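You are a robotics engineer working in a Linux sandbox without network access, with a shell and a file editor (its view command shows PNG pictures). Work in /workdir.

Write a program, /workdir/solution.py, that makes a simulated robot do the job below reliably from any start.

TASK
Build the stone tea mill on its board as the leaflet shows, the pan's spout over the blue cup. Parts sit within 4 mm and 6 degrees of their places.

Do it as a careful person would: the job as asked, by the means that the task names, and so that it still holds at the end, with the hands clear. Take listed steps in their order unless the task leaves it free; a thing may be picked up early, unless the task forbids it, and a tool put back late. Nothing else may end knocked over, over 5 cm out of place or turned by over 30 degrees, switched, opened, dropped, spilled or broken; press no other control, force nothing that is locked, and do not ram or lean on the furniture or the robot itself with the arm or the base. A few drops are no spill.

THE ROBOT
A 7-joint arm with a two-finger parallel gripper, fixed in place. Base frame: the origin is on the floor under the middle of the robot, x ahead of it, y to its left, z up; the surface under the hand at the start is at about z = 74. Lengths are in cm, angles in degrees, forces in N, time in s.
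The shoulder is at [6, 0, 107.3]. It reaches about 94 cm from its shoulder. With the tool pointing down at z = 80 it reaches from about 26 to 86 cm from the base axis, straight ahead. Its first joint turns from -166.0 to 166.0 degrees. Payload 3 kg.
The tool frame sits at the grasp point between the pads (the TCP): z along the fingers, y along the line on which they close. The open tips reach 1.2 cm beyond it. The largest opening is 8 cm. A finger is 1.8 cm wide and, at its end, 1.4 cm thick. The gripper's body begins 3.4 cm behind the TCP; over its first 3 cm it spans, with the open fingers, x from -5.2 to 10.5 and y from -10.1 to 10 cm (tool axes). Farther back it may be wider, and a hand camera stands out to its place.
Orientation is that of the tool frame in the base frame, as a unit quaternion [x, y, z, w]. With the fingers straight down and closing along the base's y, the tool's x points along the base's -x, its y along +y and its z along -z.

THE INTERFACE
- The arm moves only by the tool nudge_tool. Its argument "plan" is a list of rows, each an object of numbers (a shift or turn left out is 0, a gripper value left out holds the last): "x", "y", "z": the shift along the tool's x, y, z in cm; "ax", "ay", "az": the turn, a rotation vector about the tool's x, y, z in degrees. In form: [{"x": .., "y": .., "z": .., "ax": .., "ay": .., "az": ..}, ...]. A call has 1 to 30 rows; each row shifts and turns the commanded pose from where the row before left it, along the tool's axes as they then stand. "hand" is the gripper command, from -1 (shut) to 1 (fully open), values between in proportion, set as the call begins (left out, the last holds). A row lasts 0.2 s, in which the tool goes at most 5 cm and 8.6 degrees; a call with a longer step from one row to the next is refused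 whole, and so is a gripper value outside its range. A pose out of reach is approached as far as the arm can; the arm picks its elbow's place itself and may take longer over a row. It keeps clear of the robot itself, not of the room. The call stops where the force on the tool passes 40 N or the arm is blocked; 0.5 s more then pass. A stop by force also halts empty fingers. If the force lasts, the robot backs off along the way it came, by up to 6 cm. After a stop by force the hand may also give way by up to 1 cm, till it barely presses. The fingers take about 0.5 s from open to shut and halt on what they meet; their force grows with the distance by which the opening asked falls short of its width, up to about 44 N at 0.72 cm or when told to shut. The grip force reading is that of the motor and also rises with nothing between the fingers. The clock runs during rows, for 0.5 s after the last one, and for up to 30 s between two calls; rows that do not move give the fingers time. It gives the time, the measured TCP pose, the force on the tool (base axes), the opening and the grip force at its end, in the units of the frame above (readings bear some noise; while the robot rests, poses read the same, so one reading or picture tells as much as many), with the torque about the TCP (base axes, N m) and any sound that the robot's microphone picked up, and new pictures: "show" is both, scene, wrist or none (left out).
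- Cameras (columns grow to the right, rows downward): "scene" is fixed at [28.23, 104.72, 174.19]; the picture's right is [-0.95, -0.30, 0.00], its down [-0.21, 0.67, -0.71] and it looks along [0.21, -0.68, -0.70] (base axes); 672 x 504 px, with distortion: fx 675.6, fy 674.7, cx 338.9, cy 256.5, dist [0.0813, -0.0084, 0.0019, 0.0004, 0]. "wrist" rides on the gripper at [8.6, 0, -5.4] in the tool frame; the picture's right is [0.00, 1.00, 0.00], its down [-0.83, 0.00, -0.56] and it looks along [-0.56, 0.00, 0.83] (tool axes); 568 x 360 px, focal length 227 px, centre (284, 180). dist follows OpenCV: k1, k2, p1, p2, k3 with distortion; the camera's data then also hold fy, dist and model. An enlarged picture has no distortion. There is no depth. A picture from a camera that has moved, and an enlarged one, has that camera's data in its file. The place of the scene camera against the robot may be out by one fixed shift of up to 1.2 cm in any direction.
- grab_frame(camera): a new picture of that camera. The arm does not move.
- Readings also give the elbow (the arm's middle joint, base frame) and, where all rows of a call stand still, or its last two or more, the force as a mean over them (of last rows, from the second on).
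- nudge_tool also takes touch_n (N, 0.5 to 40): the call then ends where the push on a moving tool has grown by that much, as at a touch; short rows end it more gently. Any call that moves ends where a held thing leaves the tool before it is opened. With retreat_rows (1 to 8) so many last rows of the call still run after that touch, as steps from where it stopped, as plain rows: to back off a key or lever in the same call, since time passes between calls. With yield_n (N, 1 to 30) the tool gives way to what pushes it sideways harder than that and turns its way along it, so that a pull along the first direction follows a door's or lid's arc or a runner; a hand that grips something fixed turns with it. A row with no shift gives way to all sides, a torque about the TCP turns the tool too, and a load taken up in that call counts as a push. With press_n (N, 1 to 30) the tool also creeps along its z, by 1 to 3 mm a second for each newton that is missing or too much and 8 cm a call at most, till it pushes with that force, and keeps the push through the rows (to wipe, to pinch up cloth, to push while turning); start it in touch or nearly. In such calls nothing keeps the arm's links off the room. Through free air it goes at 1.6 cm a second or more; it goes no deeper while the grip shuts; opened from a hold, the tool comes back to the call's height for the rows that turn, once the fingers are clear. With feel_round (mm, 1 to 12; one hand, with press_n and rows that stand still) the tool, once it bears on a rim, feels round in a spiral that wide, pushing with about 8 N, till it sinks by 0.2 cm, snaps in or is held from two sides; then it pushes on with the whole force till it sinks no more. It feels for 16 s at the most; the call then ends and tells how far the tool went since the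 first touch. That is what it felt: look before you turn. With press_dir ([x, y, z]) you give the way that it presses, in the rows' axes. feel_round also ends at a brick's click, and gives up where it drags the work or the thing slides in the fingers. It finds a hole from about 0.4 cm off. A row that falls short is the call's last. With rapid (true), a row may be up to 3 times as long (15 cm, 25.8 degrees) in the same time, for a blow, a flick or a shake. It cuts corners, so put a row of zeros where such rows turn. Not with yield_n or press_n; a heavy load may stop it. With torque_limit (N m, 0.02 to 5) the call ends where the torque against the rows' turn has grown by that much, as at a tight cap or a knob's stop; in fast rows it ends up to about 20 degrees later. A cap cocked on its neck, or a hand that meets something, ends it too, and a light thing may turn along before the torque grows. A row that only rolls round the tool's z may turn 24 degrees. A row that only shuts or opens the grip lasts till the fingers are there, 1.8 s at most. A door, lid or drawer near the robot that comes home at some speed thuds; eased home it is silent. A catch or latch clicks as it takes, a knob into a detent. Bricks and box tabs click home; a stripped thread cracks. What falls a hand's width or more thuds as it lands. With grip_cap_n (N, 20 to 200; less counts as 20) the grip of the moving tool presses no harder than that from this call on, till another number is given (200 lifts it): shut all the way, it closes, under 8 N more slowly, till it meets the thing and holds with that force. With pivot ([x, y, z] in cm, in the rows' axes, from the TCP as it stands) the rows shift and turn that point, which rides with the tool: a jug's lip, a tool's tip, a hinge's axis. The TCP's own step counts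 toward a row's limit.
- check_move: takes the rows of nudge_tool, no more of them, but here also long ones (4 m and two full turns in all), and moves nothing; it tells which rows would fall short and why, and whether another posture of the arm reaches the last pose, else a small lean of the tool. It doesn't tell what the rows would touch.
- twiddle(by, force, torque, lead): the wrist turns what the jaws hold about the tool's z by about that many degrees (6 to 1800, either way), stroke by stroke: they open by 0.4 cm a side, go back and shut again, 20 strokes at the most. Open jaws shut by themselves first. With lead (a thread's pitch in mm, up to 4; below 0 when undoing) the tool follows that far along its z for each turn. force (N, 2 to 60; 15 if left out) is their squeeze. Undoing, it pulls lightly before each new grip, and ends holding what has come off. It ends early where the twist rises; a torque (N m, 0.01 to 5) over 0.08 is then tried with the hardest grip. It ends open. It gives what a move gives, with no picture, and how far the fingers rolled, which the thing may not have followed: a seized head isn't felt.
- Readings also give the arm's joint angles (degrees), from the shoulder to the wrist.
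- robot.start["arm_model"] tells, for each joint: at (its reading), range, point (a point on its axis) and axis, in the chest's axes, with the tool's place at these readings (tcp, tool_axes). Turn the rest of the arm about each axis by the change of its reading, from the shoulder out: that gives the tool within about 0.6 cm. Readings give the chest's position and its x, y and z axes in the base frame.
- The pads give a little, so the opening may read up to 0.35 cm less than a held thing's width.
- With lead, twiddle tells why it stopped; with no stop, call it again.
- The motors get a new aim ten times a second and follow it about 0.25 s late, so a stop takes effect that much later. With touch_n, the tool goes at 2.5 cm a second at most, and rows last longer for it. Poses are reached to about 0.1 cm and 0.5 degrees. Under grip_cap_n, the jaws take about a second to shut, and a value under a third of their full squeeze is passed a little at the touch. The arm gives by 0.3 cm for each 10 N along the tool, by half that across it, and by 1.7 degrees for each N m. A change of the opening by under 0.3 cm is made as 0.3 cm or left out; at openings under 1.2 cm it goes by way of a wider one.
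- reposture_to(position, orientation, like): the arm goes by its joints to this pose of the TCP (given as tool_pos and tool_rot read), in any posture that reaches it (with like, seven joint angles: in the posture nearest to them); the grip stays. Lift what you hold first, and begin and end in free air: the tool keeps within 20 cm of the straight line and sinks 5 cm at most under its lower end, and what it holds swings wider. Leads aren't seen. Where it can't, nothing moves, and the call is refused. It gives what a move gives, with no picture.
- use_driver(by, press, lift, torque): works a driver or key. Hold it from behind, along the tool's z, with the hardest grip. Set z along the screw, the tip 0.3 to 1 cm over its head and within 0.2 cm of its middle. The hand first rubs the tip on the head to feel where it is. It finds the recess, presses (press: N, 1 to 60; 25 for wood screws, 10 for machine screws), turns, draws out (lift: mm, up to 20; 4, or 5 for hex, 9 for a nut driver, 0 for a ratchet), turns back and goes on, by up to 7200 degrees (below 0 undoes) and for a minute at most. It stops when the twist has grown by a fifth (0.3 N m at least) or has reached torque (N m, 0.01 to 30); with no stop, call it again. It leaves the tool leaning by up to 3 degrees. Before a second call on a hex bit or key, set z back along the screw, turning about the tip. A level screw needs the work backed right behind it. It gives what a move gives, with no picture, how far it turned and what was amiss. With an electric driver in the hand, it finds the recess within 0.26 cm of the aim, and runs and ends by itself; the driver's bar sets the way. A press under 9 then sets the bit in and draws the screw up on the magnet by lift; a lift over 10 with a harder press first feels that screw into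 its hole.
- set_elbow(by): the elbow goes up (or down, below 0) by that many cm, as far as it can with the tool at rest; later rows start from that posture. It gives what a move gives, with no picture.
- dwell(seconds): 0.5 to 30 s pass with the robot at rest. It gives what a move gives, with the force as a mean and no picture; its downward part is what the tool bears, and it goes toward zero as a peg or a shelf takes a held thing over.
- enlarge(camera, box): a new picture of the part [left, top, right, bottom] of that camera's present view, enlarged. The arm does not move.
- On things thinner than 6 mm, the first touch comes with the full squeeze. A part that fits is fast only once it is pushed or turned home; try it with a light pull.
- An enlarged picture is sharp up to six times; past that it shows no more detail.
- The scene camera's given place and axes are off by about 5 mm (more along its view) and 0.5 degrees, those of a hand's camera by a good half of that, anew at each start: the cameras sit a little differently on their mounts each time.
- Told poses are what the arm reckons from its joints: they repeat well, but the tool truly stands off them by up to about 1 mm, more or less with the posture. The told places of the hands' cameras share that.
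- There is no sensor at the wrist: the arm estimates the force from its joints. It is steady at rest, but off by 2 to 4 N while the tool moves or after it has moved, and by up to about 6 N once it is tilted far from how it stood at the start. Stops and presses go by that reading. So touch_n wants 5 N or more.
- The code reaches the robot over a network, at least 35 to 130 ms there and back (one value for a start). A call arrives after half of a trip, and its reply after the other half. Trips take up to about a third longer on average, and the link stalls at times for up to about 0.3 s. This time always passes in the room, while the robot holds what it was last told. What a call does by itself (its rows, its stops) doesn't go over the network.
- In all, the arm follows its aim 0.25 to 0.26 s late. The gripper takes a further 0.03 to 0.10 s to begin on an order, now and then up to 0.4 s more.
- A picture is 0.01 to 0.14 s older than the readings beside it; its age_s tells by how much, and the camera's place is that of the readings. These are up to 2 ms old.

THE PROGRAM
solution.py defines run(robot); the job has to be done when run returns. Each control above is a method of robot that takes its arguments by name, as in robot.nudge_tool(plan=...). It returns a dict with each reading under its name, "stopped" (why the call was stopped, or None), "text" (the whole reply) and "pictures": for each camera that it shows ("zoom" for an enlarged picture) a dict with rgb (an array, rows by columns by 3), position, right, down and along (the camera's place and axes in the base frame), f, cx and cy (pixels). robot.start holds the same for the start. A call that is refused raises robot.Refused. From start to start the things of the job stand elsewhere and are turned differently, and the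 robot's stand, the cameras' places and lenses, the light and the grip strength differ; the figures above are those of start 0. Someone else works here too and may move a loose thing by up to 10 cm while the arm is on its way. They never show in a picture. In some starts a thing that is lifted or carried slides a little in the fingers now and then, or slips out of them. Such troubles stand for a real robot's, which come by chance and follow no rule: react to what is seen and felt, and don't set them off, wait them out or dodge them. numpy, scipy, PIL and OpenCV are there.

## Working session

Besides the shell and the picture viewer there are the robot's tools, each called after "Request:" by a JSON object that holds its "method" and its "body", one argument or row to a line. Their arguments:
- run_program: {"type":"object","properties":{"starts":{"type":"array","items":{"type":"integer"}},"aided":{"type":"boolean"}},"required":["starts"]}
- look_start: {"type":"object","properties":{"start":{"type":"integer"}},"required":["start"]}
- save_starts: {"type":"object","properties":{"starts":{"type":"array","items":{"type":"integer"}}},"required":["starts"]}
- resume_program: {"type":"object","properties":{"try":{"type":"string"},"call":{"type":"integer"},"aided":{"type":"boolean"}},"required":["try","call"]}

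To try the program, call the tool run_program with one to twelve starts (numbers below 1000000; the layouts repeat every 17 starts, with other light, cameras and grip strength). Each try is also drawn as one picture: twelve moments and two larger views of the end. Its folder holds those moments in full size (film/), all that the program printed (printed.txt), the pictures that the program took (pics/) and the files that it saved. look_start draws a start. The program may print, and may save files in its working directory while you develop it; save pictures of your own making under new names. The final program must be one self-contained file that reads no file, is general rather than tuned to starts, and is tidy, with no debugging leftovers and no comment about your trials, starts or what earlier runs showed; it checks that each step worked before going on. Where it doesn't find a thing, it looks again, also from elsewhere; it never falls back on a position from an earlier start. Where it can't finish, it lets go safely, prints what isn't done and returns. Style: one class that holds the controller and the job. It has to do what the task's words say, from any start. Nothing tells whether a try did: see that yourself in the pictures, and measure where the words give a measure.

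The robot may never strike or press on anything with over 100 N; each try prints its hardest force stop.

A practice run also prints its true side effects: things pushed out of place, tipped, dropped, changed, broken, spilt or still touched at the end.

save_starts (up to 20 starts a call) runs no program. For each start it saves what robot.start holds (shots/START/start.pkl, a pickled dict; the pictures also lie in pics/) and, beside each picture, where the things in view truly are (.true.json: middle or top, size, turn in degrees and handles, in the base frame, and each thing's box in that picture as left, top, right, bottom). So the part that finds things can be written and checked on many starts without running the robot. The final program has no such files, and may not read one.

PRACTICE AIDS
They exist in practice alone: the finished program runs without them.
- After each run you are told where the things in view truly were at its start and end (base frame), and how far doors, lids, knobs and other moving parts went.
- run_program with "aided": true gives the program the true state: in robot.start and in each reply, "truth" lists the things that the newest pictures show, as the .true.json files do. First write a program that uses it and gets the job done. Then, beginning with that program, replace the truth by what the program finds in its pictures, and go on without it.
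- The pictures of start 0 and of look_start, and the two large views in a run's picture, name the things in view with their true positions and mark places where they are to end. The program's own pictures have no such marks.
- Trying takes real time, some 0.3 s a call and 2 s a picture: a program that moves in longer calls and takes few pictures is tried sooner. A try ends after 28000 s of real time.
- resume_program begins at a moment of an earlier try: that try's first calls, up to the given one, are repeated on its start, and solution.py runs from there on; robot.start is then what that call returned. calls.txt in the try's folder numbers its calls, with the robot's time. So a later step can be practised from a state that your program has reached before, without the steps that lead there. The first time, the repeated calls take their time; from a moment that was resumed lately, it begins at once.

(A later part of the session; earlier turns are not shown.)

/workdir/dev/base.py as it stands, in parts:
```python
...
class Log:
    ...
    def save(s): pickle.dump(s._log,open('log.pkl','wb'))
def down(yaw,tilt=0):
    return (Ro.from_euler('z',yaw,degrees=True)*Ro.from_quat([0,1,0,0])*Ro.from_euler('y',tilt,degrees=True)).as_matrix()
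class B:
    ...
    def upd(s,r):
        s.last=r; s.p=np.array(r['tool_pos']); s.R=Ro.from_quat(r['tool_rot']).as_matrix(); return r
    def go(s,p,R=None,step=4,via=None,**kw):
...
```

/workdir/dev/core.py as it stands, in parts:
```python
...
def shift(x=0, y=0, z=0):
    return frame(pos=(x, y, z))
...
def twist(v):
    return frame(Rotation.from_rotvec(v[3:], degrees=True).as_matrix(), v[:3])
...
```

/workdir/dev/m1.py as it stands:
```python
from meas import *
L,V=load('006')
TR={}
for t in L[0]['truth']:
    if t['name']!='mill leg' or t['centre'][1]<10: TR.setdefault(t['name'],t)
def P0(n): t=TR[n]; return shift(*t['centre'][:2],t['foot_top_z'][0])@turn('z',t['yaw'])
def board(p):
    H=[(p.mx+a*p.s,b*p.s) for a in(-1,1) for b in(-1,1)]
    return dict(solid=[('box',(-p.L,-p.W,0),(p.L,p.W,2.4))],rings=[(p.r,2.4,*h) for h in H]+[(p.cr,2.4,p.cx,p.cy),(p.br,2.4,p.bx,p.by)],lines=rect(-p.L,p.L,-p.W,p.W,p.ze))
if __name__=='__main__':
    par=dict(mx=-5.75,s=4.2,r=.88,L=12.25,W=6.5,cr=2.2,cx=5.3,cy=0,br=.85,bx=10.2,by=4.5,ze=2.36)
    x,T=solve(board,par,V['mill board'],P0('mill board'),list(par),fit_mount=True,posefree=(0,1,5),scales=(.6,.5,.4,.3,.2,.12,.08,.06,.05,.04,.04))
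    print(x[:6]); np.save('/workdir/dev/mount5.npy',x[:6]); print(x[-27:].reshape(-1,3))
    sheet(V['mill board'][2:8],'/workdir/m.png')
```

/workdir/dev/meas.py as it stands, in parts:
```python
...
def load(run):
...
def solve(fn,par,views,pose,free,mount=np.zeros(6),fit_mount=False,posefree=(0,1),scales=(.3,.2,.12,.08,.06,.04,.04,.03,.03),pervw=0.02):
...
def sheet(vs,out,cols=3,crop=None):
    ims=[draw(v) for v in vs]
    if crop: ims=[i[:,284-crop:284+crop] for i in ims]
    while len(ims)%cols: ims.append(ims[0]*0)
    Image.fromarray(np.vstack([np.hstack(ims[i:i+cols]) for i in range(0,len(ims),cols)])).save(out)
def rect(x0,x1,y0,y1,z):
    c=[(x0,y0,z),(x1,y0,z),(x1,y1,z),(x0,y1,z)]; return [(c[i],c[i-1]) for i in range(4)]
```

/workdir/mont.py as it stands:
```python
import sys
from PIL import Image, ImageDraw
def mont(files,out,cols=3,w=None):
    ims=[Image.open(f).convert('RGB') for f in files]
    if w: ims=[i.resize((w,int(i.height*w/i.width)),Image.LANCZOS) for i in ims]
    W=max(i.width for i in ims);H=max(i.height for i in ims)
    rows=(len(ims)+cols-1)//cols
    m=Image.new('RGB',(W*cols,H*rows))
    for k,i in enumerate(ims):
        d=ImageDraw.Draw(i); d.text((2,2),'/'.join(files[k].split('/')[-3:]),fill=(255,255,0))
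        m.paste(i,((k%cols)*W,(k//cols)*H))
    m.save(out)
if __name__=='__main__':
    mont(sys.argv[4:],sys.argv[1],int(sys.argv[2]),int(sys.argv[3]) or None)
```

View /workdir/m.png

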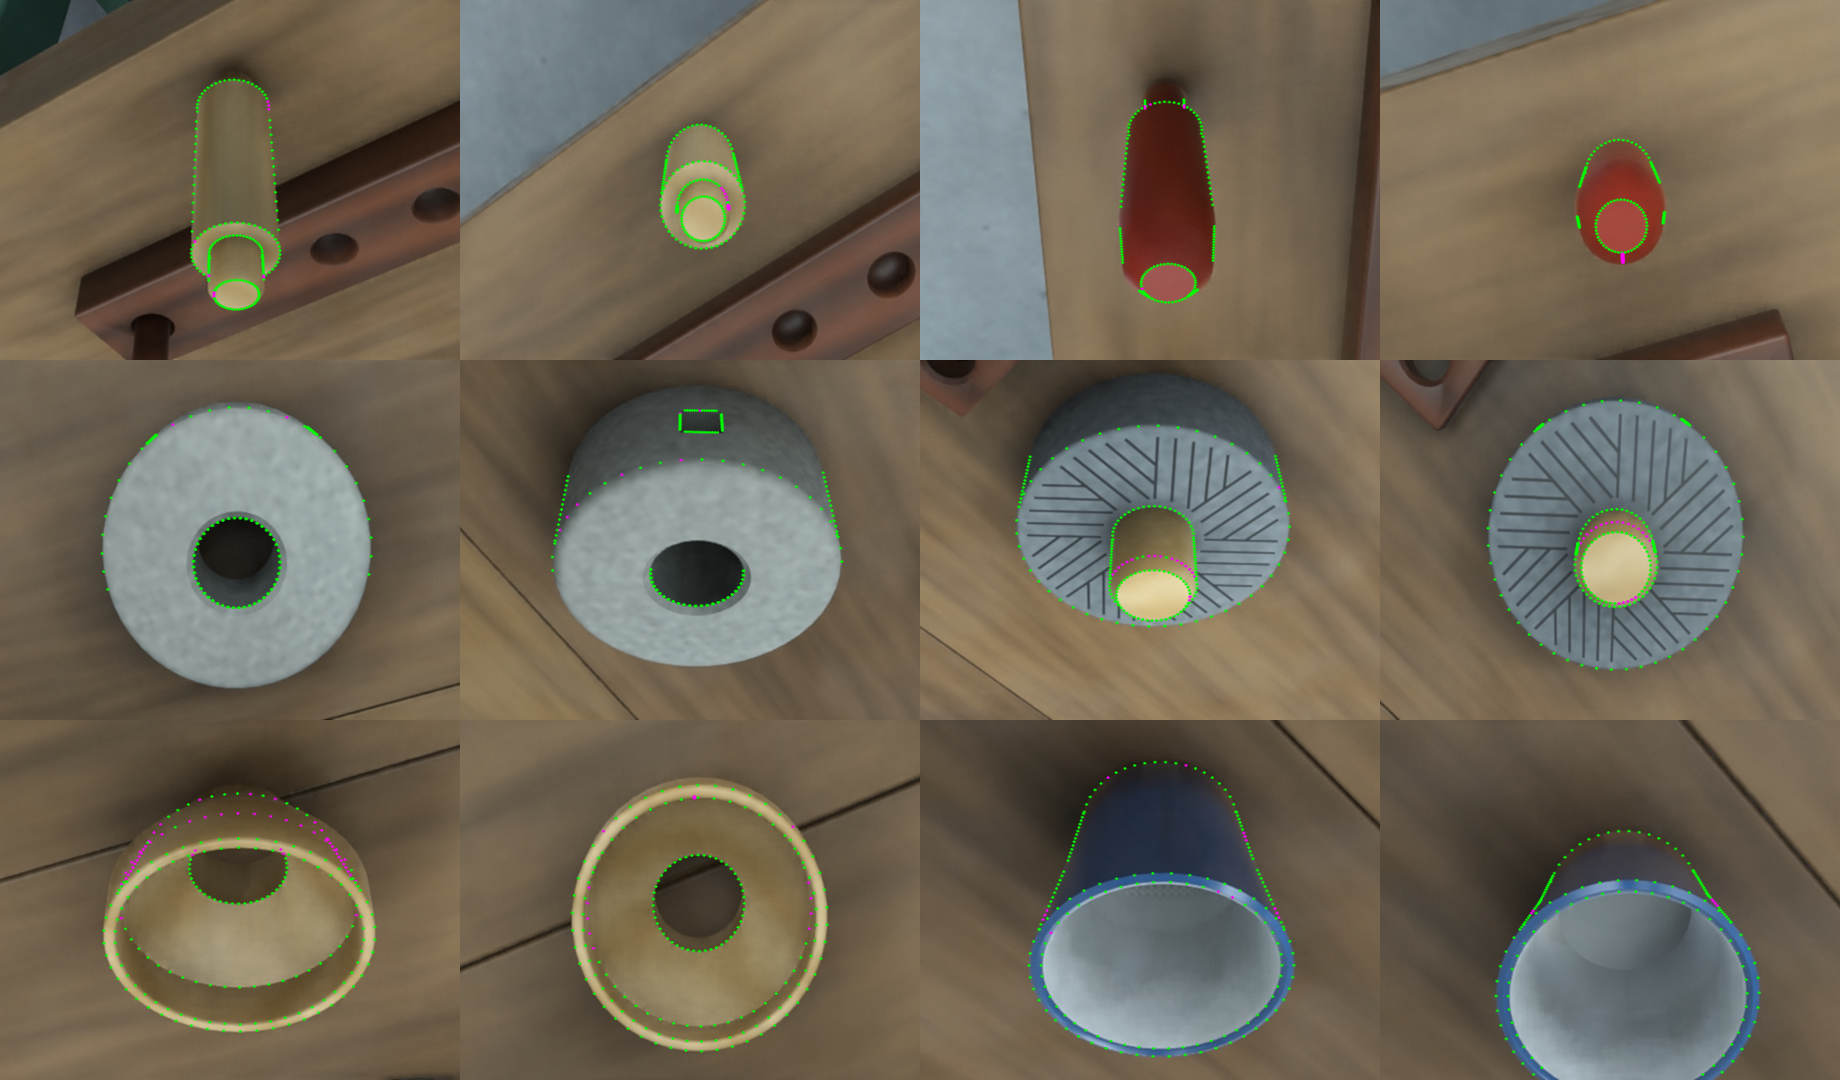

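View /workdir/m2.png

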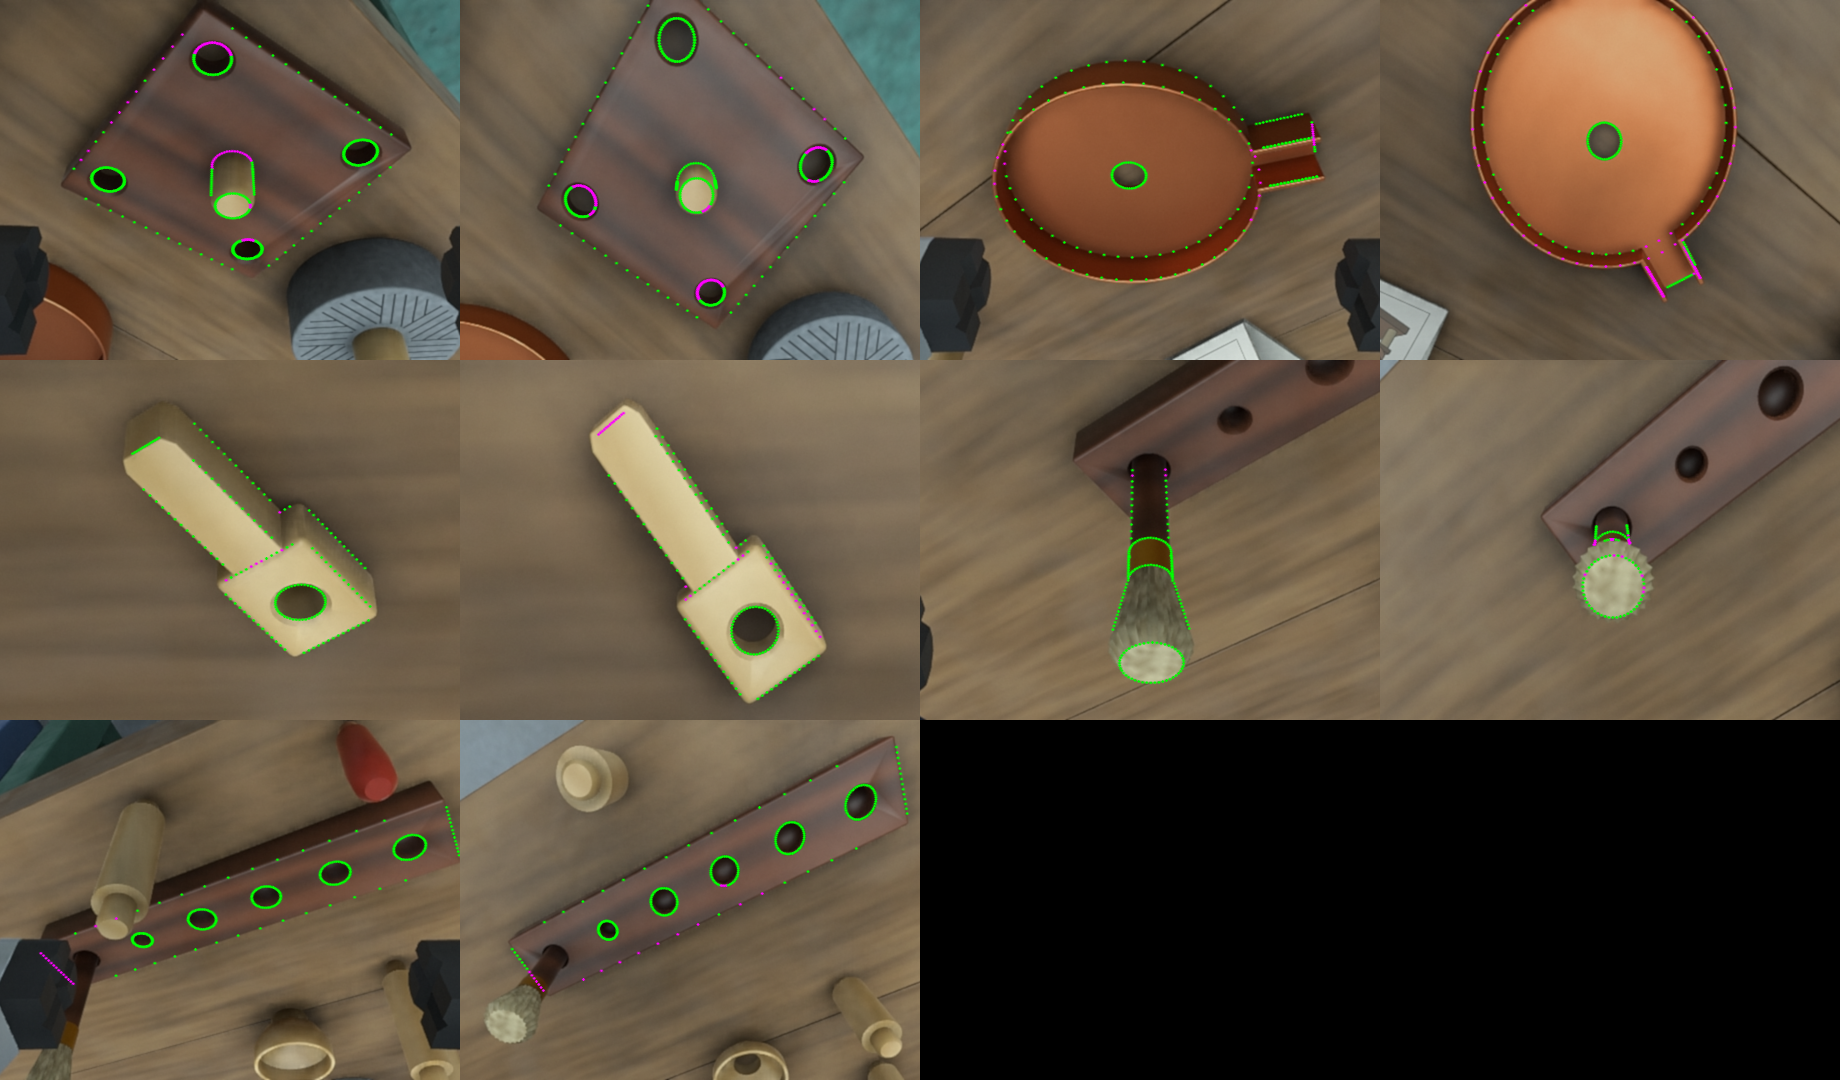

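```bash
cd /workdir; cat dev/base.py > solution.py; cat >> solution.py <<'E'
def run(robot):
    robot=Log(robot)
    try: main(robot)
    finally: robot.save()
def main(robot):
    b=B(robot)
    T={}
    for t in robot.start['truth']: T.setdefault(t['name'],t)
    def look(name,tgt,yaw,el,dist,size,tilt=0):
        R=down(yaw,-tilt)
        d=np.array([-np.sin(np.radians(el)),0,np.cos(np.radians(el))])
        cam=np.array(tgt)-R@d*dist
        p=cam-R@np.array([8.6,0,-5.5])
        b.go([*b.p[:2],97]); b.go([*p[:2],97],R)
        r=b.go(p,R,touch_n=15)
        v=180+226.8*np.tan(np.radians(el-34.2)); h=min(180,size/dist*226.8/2/np.cos(np.radians(el-34.2))**2); v=max(v,h)
        robot.enlarge(camera='wrist',box=[int(290-h*1.578),int(v-h),int(290+h*1.578),int(v+h)])
        robot._log[-1]['tag']=name
    c=lambda n: np.array(T[n]['centre'])
    look('crank arm',c('crank arm'),0,34,22,5,28)
    look('crank arm',c('crank arm'),80,34,22,5,20)
    look('hopper',c('hopper'),100,34,30,7,38)
    look('runner stone',c('runner stone')+[1.2,-4.3,0],106,34,30,7,35)
    look('copper pan',c('copper pan')+[-2,5,0],20,34,25,9,35)
    look('copper pan',c('copper pan')+[-2,5,0],80,10,17,7,0)
    look('mill board',c('mill board')+[-1.24-2.83,1.24-2.83,1.2],45,30,14,4,0)
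    look('mill board',c('mill board')+[3.57,-3.57,1.2],45,40,16,7,0)
    look('mill seat',c('mill seat'),80,34,25,9,35)
    b.go([*b.p[:2],97]); b.go([20,70,97],down(75))
    for h in (1,0,-1):
        robot.nudge_tool(plan=[{}],hand=h)
        robot.enlarge(camera='wrist',box=[154,196,414,360] if h==1 else [194,226,374,340]);robot._log[-1]['tag']='fingers'
    robot.enlarge(camera='scene',box=[0,0,672,504])
E
```

```text
(no output)
```

Request:
{"method": "run_program", "body": {
  "starts": [5],
  "aided": true
}}

```text
start 5: the program ran to its end; ended at 93 s after 45 calls; force stops 0; side effects: none; picture: runs/007_start5/film.png
truly, at the start (base frame, cm): mill leg middle [49.0, 26.8, 78.3], turned 64.0 degrees; mill leg middle [32.9, 55.7, 78.3], turned -136.0 degrees; mill leg middle [54.5, 33.3, 78.3], turned 10.0 degrees; mill leg middle [42.3, 7.7, 78.3], turned 108.0 degrees; powder cup middle [1.8, 82.9, 76.5], turned -173.0 degrees; mill seat middle [5.2, 52.8, 75.8], turned -36.0 degrees; copper pan middle [18.2, 68.0, 75.1], turned 110.0 degrees; bed stone middle [-2.7, 63.2, 76.9], turned 51.0 degrees; runner stone middle [67.2, 32.6, 76.1], turned -74.0 degrees; crank arm middle [50.4, 42.0, 74.6], turned 80.0 degrees; crank handle middle [34.6, 15.7, 76.8], turned -45.0 degrees; hopper middle [57.1, 22.5, 75.8], turned 100.0 degrees; mill brush middle [52.9, 6.9, 79.7], turned -45.0 degrees; peg rack middle [45.8, 13.9, 75.0], turned -45.0 degrees; mill board middle [27.0, 40.1, 75.2], turned -45.0 degrees
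truly, at the end (base frame, cm): mill leg middle [49.0, 26.8, 78.3], turned 64.0 degrees; mill leg middle [32.9, 55.7, 78.3], turned -136.0 degrees; mill leg middle [42.3, 7.7, 78.3], turned 108.0 degrees; powder cup middle [1.8, 82.9, 76.5], turned -173.0 degrees; mill seat middle [5.2, 52.8, 75.8], turned -36.0 degrees; copper pan middle [18.2, 68.0, 75.1], turned 110.0 degrees; bed stone middle [-2.7, 63.2, 76.9], turned 51.0 degrees; crank handle middle [34.6, 15.7, 76.8], turned -45.0 degrees; hopper middle [57.1, 22.5, 75.8], turned 100.0 degrees; mill brush middle [52.9, 6.9, 79.7], turned -45.0 degrees; mill board middle [27.0, 40.1, 75.2], turned -45.0 degrees
```

```bash
cd /workdir; P=runs/007_start5/pics; python3 mont.py m.png 3 0 $(ls $P/*zoom.png | head -12)
```

```text
(no output)
```

View /workdir/m.png

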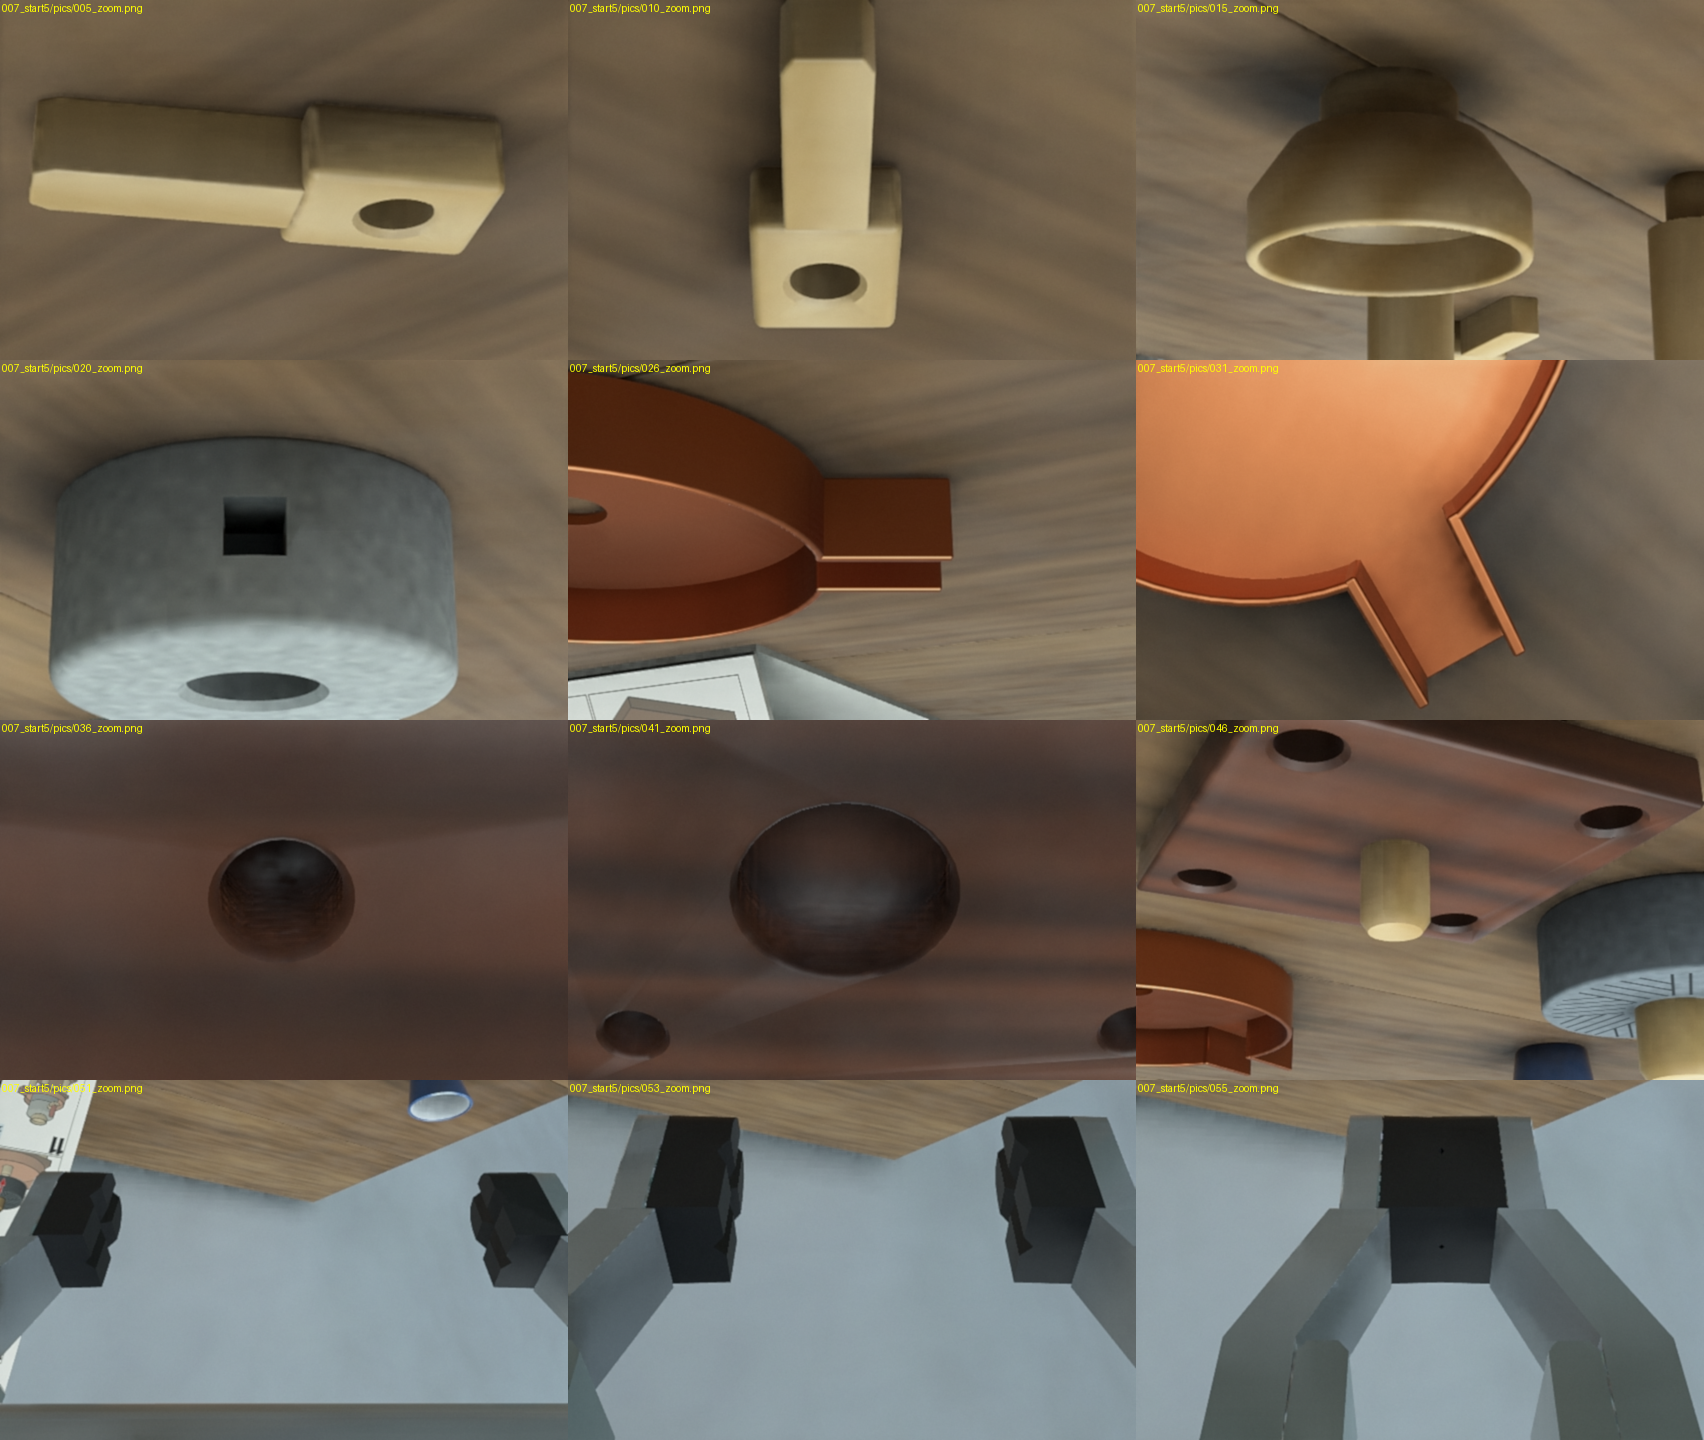

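```bash
cd /workdir/dev; cat > m3.py <<'E'
from m1 import *
L7,V7=load('007')
M=np.load('mount5.npy'); out=[]
def seg(p): return list(zip(p,p[1:]))
def go(n,fn,par,yaw=False,vs=None,show=(),**k):
    print(n,TR[n]['centre'],TR[n]['yaw']); vs=vs or V[n]+V7.get(n,[])
    r=solve(fn,par,vs,P0(n),list(par),M,posefree=(0,1,5) if yaw else (0,1),pervw=.05,**k); out.extend(vs[i] for i in show); return r
fine=(.15,.1,.07,.05,.04,.03,.03,.02,.02,.02)
def board(p):
    H=[(p.mx+a*p.s,b*p.s) for a in(-1,1) for b in(-1,1)]+[(p.bx,p.by)]
    return dict(solid=[('box',(-p.L,-p.W,0),(p.L,p.W,2.4))],hollow=[('lathe',[(p.ri,1),(p.ri,p.zi),(p.r,2.4),(p.r,3)],h) for h in H],rings=[(p.r,2.4,*h) for h in H]+[(p.ri,p.zi,*h) for h in H]+[(p.cr,2.4,p.cx,0)],lines=rect(-p.L,p.L,-p.W,p.W,p.ze)+rect(-p.L,p.L,-p.W,p.W,0))
x,T=go('mill board',board,dict(mx=-5.75,s=4.,r=.88,ri=.735,zi=2.27,L=12.25,W=6.5,cr=2.3,cx=5.05,bx=9.95,by=4.2,ze=2.36),True,show=(-2,-1),scales=fine,fit_mount=True); print(x[:6]); M=x[:6]
def runner(p):
    return dict(solid=[('lathe',[(4.5,0),(4.5,p.zt),(4.35,4.2)])],hollow=[('lathe',[(p.ri,-1),(p.ri,p.zi),(p.ro,4.2),(p.ro,5)])],rings=[(p.R,p.zt),(p.ro,p.H),(p.ri,p.zi),(p.R,p.zb)],limbs=[((p.R,0),(p.R,4.1))],
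      lines=[((4.46,-p.w,p.s0),(4.46,-p.w,p.s1)),((4.46,p.w,p.s0),(4.46,p.w,p.s1)),((4.48,-p.w,p.s0),(4.48,p.w,p.s0)),((4.48,-p.w,p.s1),(4.48,p.w,p.s1))])
go('runner stone',runner,dict(R=4.5,zt=4.05,zb=.05,ro=1.65,H=4.2,ri=1.45,zi=4.0,w=.63,s0=1.4,s1=2.65),True,show=(2,-1),scales=fine)
def hopper(p):
    pr=[(p.rn,0),(p.rn,p.z0),(p.r0,p.z0+.01),(p.r1,p.z1),(p.R,p.H)]
    return dict(solid=[('lathe',pr)],hollow=[('lathe',[(p.rh,-1),(p.rh,p.zh),(p.r2,p.z2),(p.Ri,p.H),(p.Ri,4)])],rings=[(p.R,p.H),(p.Ri,p.H),(p.rh,p.zh),(p.r2,p.z2),(p.r1,p.z1),(p.r0,p.z0),(p.rb,0)],limbs=seg(pr[2:])+seg(pr[:2]))
go('hopper',hopper,dict(rb=1.2,rn=1.35,z0=1.1,r0=1.7,r1=2.8,z1=2.5,R=2.8,H=3.55,Ri=2.55,rh=1.08,zh=1.35,r2=2.55,z2=2.5),show=(1,-1),scales=fine)
def seat(p):
    H=[(a*p.s,b*p.s) for a in(-1,1) for b in(-1,1)]; pr=[(p.rp,p.h),(p.rp,p.z3),(p.rc,p.H)]
    return dict(solid=[('box',(-p.L,-p.L,0),(p.L,p.L,p.h)),('lathe',pr)],hollow=[('lathe',[(p.ri,-1),(p.ri,p.zi),(p.r,p.h),(p.r,2)],h) for h in H],rings=[(p.r,p.h,*h) for h in H]+[(p.ri,p.zi,*h) for h in H]+[(p.rp,p.h),(p.rc,p.H)],lines=rect(-p.L,p.L,-p.L,p.L,p.ze)+rect(-p.L,p.L,-p.L,p.L,0),limbs=[(pr[0],pr[1])])
go('mill seat',seat,dict(s=4.,L=5.6,h=1.42,ze=1.38,r=.9,ri=.735,zi=1.25,rp=.9,z3=3.3,rc=.72,H=3.6),True,show=(-1,),scales=fine)
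def pan(p):
    o=-1.5
    return dict(solid=[('lathe',[(p.R,0),(p.R,p.H)],(o,0)),('box',(0,-p.w,0),(p.x,p.w,p.hs))],hollow=[('lathe',[(p.Ri,p.fl),(p.Ri,3)],(o,0)),('lathe',[(p.r,-1),(p.r,1)],(o,0)),('box',(0,-p.wi,p.fl),(9,p.wi,3))],
      rings=[(p.R,p.H,o,0),(p.Ri,p.H,o,0),(p.Ri,p.fl,o,0),(p.r,p.fl,o,0),(p.R,0,o,0)],lines=[((5.3,s*w,p.hs),(p.x,s*w,p.hs)) for s in(-1,1) for w in(p.w,p.wi)]+[((p.x,-p.wi,p.zl),(p.x,p.wi,p.zl))]+[((5.3,s*p.w,0),(p.x,s*p.w,0)) for s in(-1,1)]+[((5.3,s*p.wi,p.fl),(p.x,s*p.wi,p.fl)) for s in(-1,1)]+[((p.x,s*p.w,0),(p.x,s*p.w,p.hs)) for s in(-1,1)])
go('copper pan',pan,dict(R=6.8,H=2.18,Ri=6.6,fl=.4,r=.95,w=1.3,wi=1.1,x=8.3,hs=2.18,zl=.4),True,show=(0,-1,-2),scales=fine)
def arm(p):
    return dict(solid=[('box',(p.x0,-p.W,0),(p.x1,p.W,p.h)),('box',(-3.25,-p.w,0),(p.x0,p.w,p.h))],rings=[(p.r,p.zr,p.xh,0),(p.ro,p.h,p.xh,0)],lines=rect(p.x0,p.x1,-p.W,p.W,p.h)+rect(p.x0,p.x1,-p.W,p.W,0)+[((-2.95,s*p.w,z),(p.x0,s*p.w,z)) for s in(-1,1) for z in(0,p.hs)]+[((-3.25,-.4,z),(-3.25,.4,z)) for z in(0,p.hs)])
go('crank arm',arm,dict(x0=.75,x1=3.25,W=1.1,h=1.18,hs=1.2,w=.6,r=.5,zr=1.08,ro=.62,xh=2.05),True,show=(-1,-2),scales=fine)
sheet(out,'/workdir/m.png',3)
# fingers, in the tool frame
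C=shift(*M[:3])@MOUNT@twist(np.r_[0,0,0,M[3:]])
v=V7['fingers'][2]
def ray(u,w): return C[:3,:3]@np.r_[(np.array([u,w])-v.c)/v.f,1]
for nm,u,w in (('tip',246,37),('tip',361,37),('pad top front',244,128),('pad top front',371,128),('pad top back',256,203),('pad back',354,203),('outer tip',214,37),('outer',206,129),('knee',185,130),('elbow',87,258),('inner elbow',162,258)):
    d=ray(u,w); print(nm,[C[:3,3]+d*(x-C[0,3])/d[0] for x in (.88,-.88,1.05)])
print(M)
E
time python3 m3.py
```

```text
mill board [27.0, 40.1, 75.2] -45.0
pose [27.023 40.164 74.   ] -45.08 rms 0.0248 q 0.76 pervw 0.068
    mx=-5.758, s=4.001, r=0.766, ri=0.766, zi=2.403, L=12.262?, W=6.494, cr=2.296, cx=5.048, bx=9.955, by=4.191, ze=2.347
[ 0.327 -0.317 -0.732  0.004  0.201 -0.111]
runner stone [67.2, 32.6, 76.1] -74.0
pose [67.159 32.593 74.   ] -73.8 rms 0.0092 q 0.77 pervw 0.076
    R=4.501, zt=4.002, zb=0.195, ro=1.659, H=4.289, ri=1.450, zi=4.072, w=0.621, s0=1.467, s1=2.671
hopper [57.1, 22.5, 75.8] 100.0
pose [57.029 22.512 74.   ] 100.0 rms 0.0073 q 0.8 pervw 0.061
    rb=1.200?, rn=1.380, z0=1.249?, r0=2.007, r1=2.804, z1=2.451?, R=2.798, H=3.617?, Ri=2.561, rh=1.083, zh=1.415?, r2=2.552, z2=2.570?
mill seat [5.2, 52.8, 75.8] -36.0
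pose [ 5.164 52.919 74.   ] -35.78 rms 0.013 q 0.7 pervw 0.095
    s=4.027, L=5.612, h=1.365, ze=1.277, r=0.888, ri=0.739, zi=1.175, rp=0.912, z3=3.300?, rc=0.725, H=3.557
copper pan [18.2, 68.0, 75.1] 110.0
pose [18.234 68.046 74.   ] 110.23 rms 0.0175 q 0.71 pervw 0.13
    R=6.851, H=2.034, Ri=6.664, fl=0.302, r=0.932, w=1.405, wi=1.115, x=8.323, hs=2.045, zl=0.362
crank arm [50.4, 42.0, 74.6] 80.0
pose [50.33  42.042 74.   ] 80.16 rms 0.0091 q 0.8 pervw 0.09
    x0=0.516, x1=3.276, W=1.097, h=1.072, hs=1.119, w=0.609, r=0.518, zr=1.061, ro=0.518, xh=1.969
tip [array([ 0.88 , -0.821,  0.881]), array([-0.88 , -0.931,  2.437]), array([ 1.05 , -0.81 ,  0.731])]
tip [array([0.88 , 0.852, 0.883]), array([-0.88 ,  1.108,  2.44 ]), array([1.05 , 0.827, 0.733])]
pad top front [array([ 0.88 , -0.784, -0.625]), array([-0.88 , -0.886,  0.601]), array([ 1.05 , -0.774, -0.744])]
pad top front [array([ 0.88 ,  0.842, -0.624]), array([-0.88 ,  1.096,  0.603]), array([ 1.05 ,  0.818, -0.742])]
pad top back [array([ 0.88, -0.6 , -1.62]), array([-0.88 , -0.662, -0.611]), array([ 1.05 , -0.594, -1.717])]
pad back [array([ 0.88 ,  0.542, -1.619]), array([-0.88 ,  0.729, -0.61 ]), array([ 1.05 ,  0.523, -1.717])]
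outer tip [array([ 0.88 , -1.286,  0.88 ]), array([-0.88 , -1.497,  2.436]), array([ 1.05 , -1.265,  0.73 ])]
outer [array([ 0.88 , -1.269, -0.64 ]), array([-0.88 , -1.477,  0.583]), array([ 1.05 , -1.248, -0.758])]
knee [array([ 0.88 , -1.535, -0.655]), array([-0.88 , -1.801,  0.565]), array([ 1.05 , -1.509, -0.772])]
elbow [array([ 0.88 , -2.427, -2.243]), array([-0.88 , -2.888, -1.37 ]), array([ 1.05 , -2.382, -2.327])]
inner elbow [array([ 0.88 , -1.608, -2.243]), array([-0.88 , -1.891, -1.37 ]), array([ 1.05 , -1.581, -2.327])]
[ 0.327 -0.317 -0.732  0.004  0.201 -0.111]
real	0m10.871s
user	0m13.787s
sys	0m0.642s
```

View /workdir/m.png

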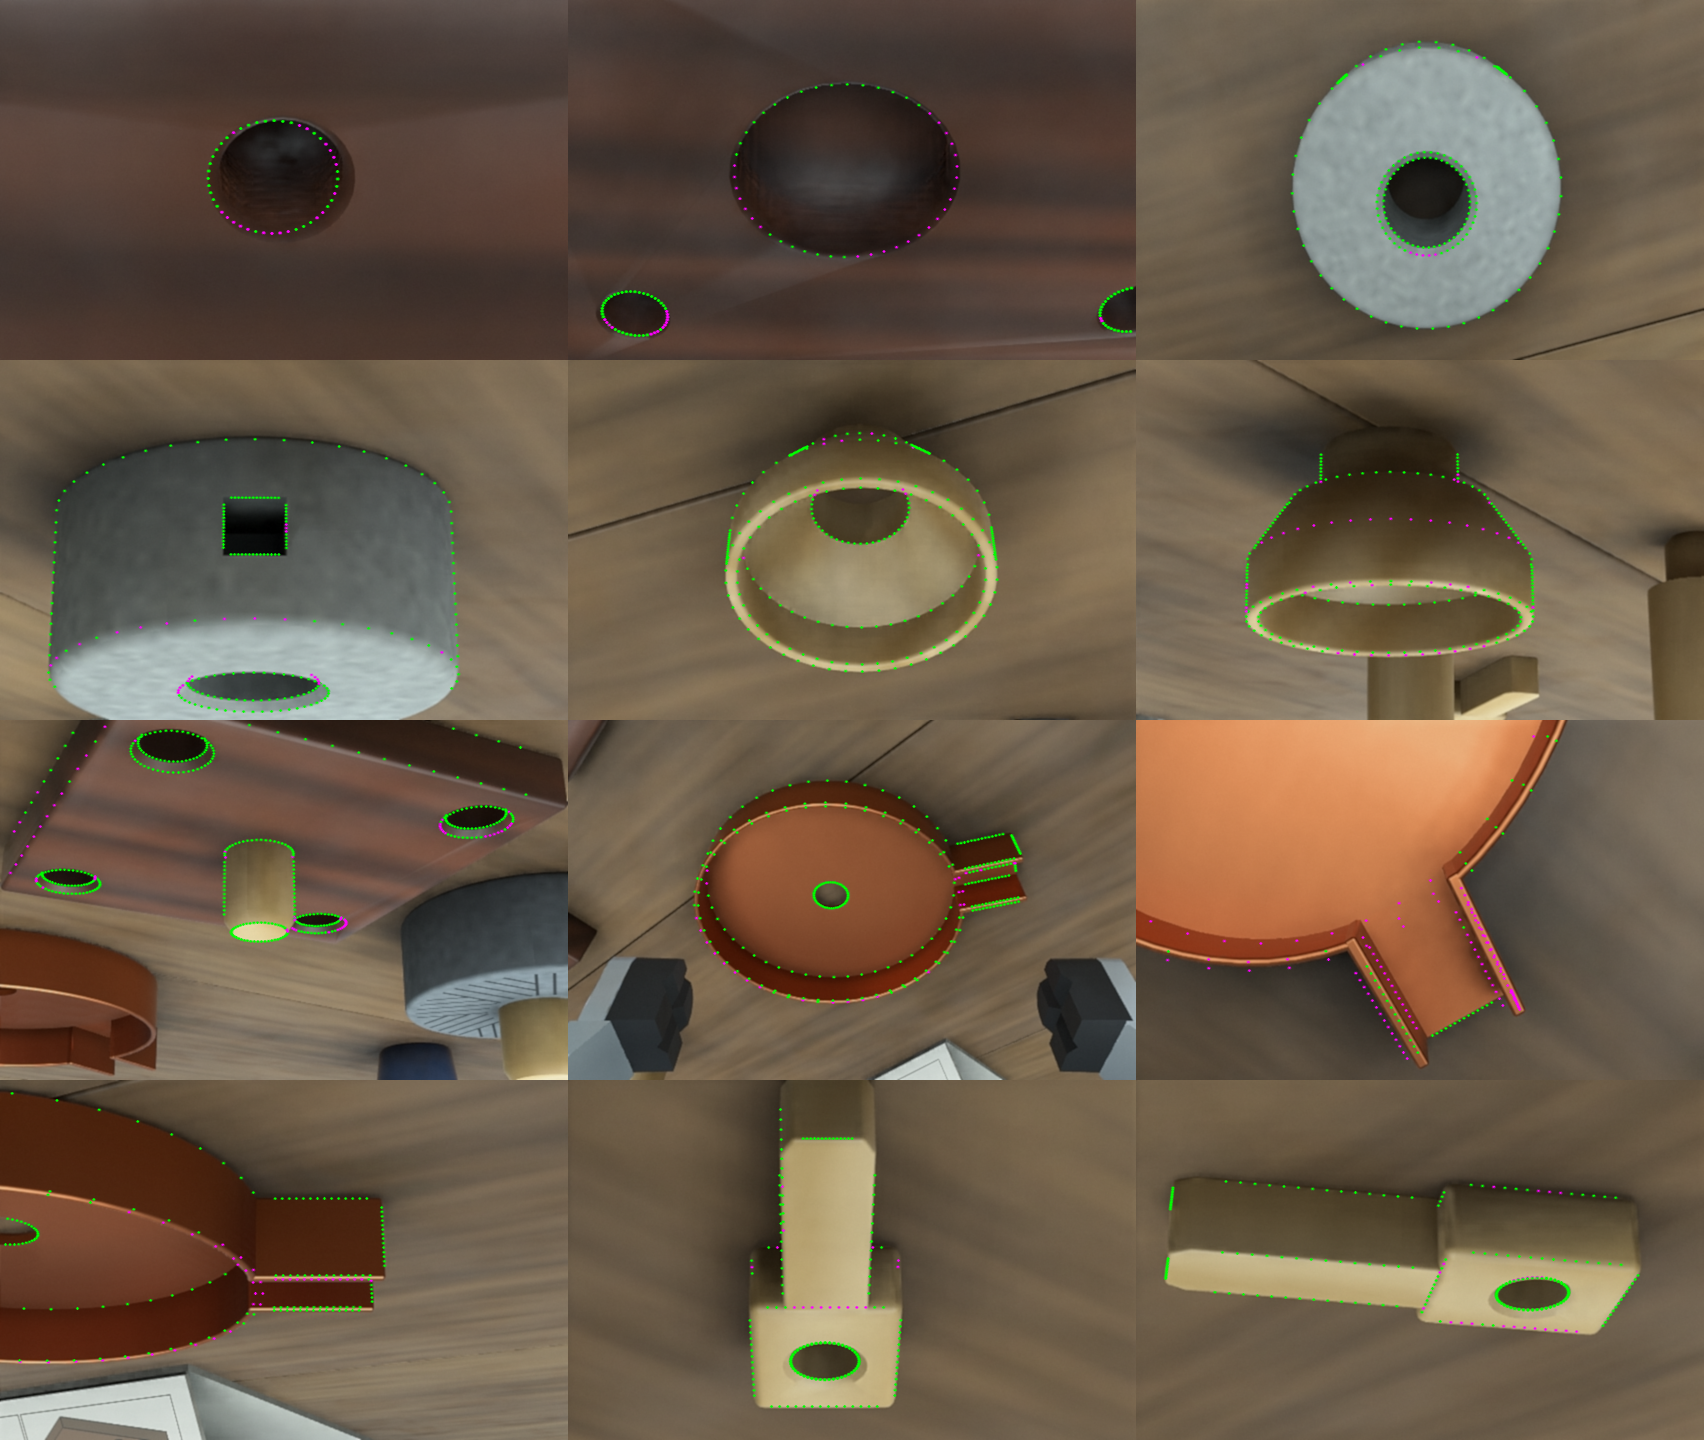

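```bash
cd /workdir; cat dev/base.py > solution.py; cat >> solution.py <<'E'
def run(robot):
    robot=Log(robot)
    try: main(robot)
    finally: robot.save()
def main(robot):
    b=B(robot)
    def cam():
        z=robot.enlarge(camera='wrist',box=[0,0,568,360])['pictures']['zoom']
        return np.array(z['position']),Ro.from_matrix(np.c_[z['right'],z['down'],z['along']]).as_matrix()
    b.go([28,62,92],down(45))
    c0,C0=cam(); acc=np.zeros(3); R=down(45)
    for d in ([.1,0,0],[0,.1,0],[0,0,.1],[0,0,.02],[.05,0,0],[0,0,.5],[0,0,.5],[0,0,0],[0,0,2],[0,0,2],[0,0,-5],[0,0,0],[0,0,2]):
        for slow in (0,):
            r=b.upd(robot.nudge_tool(plan=[dict(zip('xyz',map(float,d)))])); acc+=R@d
            c,C=cam(); print(d,c-c0-acc,Ro.from_matrix(C@C0.T).as_rotvec(degrees=True),b.p-c)
    for d in ([0,0,1],[0,0,1],[0,0,-2],[0,0,1]):
        r=b.upd(robot.nudge_tool(plan=[dict(zip('xyz',map(float,d)))],touch_n=8)); acc+=R@d
        c,C=cam(); print('t',d,c-c0-acc,Ro.from_matrix(C@C0.T).as_rotvec(degrees=True))
    b.go([29,63,90],down(45),hand=-1); b.go([29,63,77])
    def show(r): print(r['stopped'],r['tool_pos'],r['wrist_force'],r['time'])
    r=b.upd(robot.nudge_tool(plan=[{'z':.2}]*15,touch_n=6)); print(r['text'])
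    show(robot.nudge_tool(plan=[{}]*3))
    show(robot.nudge_tool(plan=[{'z':-.1},{},{}]))
    show(robot.nudge_tool(plan=[{'z':-.1},{},{}]))
    show(robot.nudge_tool(plan=[{'z':-.5},{},{}]))
    show(robot.nudge_tool(plan=[{'z':.05}]*25,touch_n=5))
    show(robot.nudge_tool(plan=[{}]*3))
    show(robot.nudge_tool(plan=[{'z':.1},{},{}]))
    show(robot.nudge_tool(plan=[{'z':.1},{},{}]))
    show(robot.nudge_tool(plan=[{'z':-1},{},{}]))
    r=robot.nudge_tool(plan=[{}]*10,press_n=6); print(r['text'])
    show(robot.nudge_tool(plan=[{'z':-1},{},{}]))
    show(robot.nudge_tool(plan=[{'z':.7}]))
    r=robot.nudge_tool(plan=[{}]*3,press_n=6,feel_round=3); print(r['text'])
    r=b.upd(robot.nudge_tool(plan=[{'z':-1},{},{}])); show(r)
    b.go([29,63,88]); b.go([22,45,88],down(105),hand=1)
    for yaw in (105,15):
        b.go([22,45,88],down(yaw))
        z=robot.enlarge(camera='scene',box=[230,60,530,330])
E
```

```text
(no output)
```

Request:
{"method": "run_program", "body": {
  "starts": [5]
}}

```text
start 5: the program ran to its end; ended at 59 s after 59 calls; force stops 1, the hardest at 40 N; side effects: none; picture: runs/008_start5/film.png
truly, at the start (base frame, cm): mill leg middle [49.0, 26.8, 78.3], turned 64.0 degrees; mill leg middle [32.9, 55.7, 78.3], turned -136.0 degrees; mill leg middle [54.5, 33.3, 78.3], turned 10.0 degrees; mill leg middle [42.3, 7.7, 78.3], turned 108.0 degrees; powder cup middle [1.8, 82.9, 76.5], turned -173.0 degrees; mill seat middle [5.2, 52.8, 75.8], turned -36.0 degrees; copper pan middle [18.2, 68.0, 75.1], turned 110.0 degrees; bed stone middle [-2.7, 63.2, 76.9], turned 51.0 degrees; runner stone middle [67.2, 32.6, 76.1], turned -74.0 degrees; crank arm middle [50.4, 42.0, 74.6], turned 80.0 degrees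; crank handle middle [34.6, 15.7, 76.8], turned -45.0 degrees; hopper middle [57.1, 22.5, 75.8], turned 100.0 degrees; mill brush middle [52.9, 6.9, 79.7], turned -45.0 degrees; peg rack middle [45.8, 13.9, 75.0], turned -45.0 degrees; mill board middle [27.0, 40.1, 75.2], turned -45.0 degrees
truly, at the end (base frame, cm): mill leg middle [49.0, 26.8, 78.3], turned 64.0 degrees; mill leg middle [32.9, 55.6, 78.3], turned -136.0 degrees; mill leg middle [54.5, 33.3, 78.3], turned 10.0 degrees; mill leg middle [42.3, 7.7, 78.3], turned 108.0 degrees; powder cup middle [1.8, 82.9, 76.5], turned -173.0 degrees; mill seat middle [5.2, 52.8, 75.8], turned -36.0 degrees; copper pan middle [18.2, 68.0, 75.1], turned 110.0 degrees; bed stone middle [-2.7, 63.2, 76.9], turned 51.0 degrees; runner stone middle [67.2, 32.6, 76.1], turned -74.0 degrees; crank arm middle [50.4, 42.0, 74.6], turned 80.0 degrees; crank handle middle [34.6, 15.7, 76.8], turned -45.0 degrees; hopper middle [57.1, 22.5, 75.8], turned 100.0 degrees; mill brush middle [52.9, 6.9, 79.7], turned -45.0 degrees; mill board middle [27.0, 40.1, 75.2], turned -45.0 degrees; leaflet middle [53.5, 68.9, 87.3], turned -41.0 degrees; peg rack middle [45.8, 13.9, 75.0], turned -45.0 degrees
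_pos: [29.03, 63.13, 77.71]
tool_rot: [-0.386, 0.923, -0.006, 0.0]
wrist_force: [-0.9, -0.4, 1.8]
torque: [-0.09, -0.22, 0.14]
grip_width: 0.0
finger_force: 0.0
joint angles: [54.8, 47.4, 17.0, 95.5, -20.0, 40.7, 36.6]
elbow: [20.5, 24.69, 122.89]
joints allow a turn about the tool's z of: [120.0, -260.0]
chest position: [-0.0, 0.01, 107.32]
chest axes: [[1.0, 0.0, 0.0], [0.0, 1.0, -0.0001], [0.0, 0.0001, 1.0]]
stops so far: 1, the hardest at 40 N
stopped in row 4: the force on the tool changed by as much as was asked; the commanded pose now lies on the row's line, as far along as the tool got
None [28.96, 63.13, 77.73] [-0.4, -1.4, 0.9] 25.4
None [28.94, 63.16, 77.84] [-0.5, -1.7, 0.0] 26.5
None [28.95, 63.16, 77.85] [-0.5, -1.7, 0.0] 27.7
None [28.93, 63.13, 78.37] [-0.2, -0.4, 0.2] 28.9
stopped in row 21: the force on the tool changed by as much as was asked; the commanded pose now lies on the row's line, as far along as the tool got [29.0, 63.18, 77.67] [-1.0, -0.4, 1.7] 33.8
None [29.0, 63.16, 77.66] [-1.0, -0.3, 1.5] 35.0
None [29.05, 63.05, 77.68] [0.0, 0.0, 4.2] 36.1
None [29.04, 63.08, 77.65] [0.5, -0.3, 5.6] 37.3
None [28.95, 63.14, 78.47] [0.3, -0.4, 0.9] 38.5
time: 41.1
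tool_pos: [29.0, 63.15, 77.71]
tool_rot: [-0.387, 0.922, -0.008, -0.001]
wrist_force: [1.5, 0.1, 5.5]
mean force: [0.42, -0.11, 3.25]
torque: [-0.28, 0.13, 0.18]
grip_width: 0.0
finger_force: 0.1
joint angles: [55.0, 47.4, 16.9, 95.3, -20.0, 40.9, 36.5]
elbow: [20.49, 24.81, 122.89]
joints allow a turn about the tool's z of: [120.0, -260.0]
chest position: [-0.0, -0.01, 107.32]
chest axes: [[1.0, 0.0, 0.0], [0.0, 1.0, 0.0001], [0.0, -0.0001, 1.0]]
stops so far: 1, the hardest at 40 N
None [28.98, 63.12, 78.51] [-0.3, -0.4, 0.7] 42.3
None [29.02, 63.13, 77.85] [0.3, -1.2, 1.0] 43.1
time: 50.8
tool_pos: [29.03, 63.09, 76.31]
tool_rot: [-0.418, 0.905, -0.081, 0.009]
wrist_force: [-0.3, 0.1, 0.4]
mean force: [0.25, 0.43, 5.68]
torque: [-0.06, 0.02, -0.04]
grip_width: 0.0
finger_force: 0.1
joint angles: [59.8, 50.7, 13.6, 89.2, -23.8, 49.5, 36.4]
elbow: [19.2, 26.5, 121.1]
joints allow a turn about the tool's z of: [120.0, -260.0]
the tool went since the first touch: [-0.02, -0.09, -1.39]
chest position: [-0.0, 0.0, 107.32]
chest axes: [[1.0, 0.0, 0.0], [0.0, 1.0, 0.0], [0.0, 0.0, 1.0]]
stops so far: 1, the hardest at 40 N
stopped in row 3: it sank and bears again, or is held from two sides; the commanded pose is now the measured one
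None [28.92, 63.26, 77.35] [-0.3, -0.2, 0.4] 52.0
```

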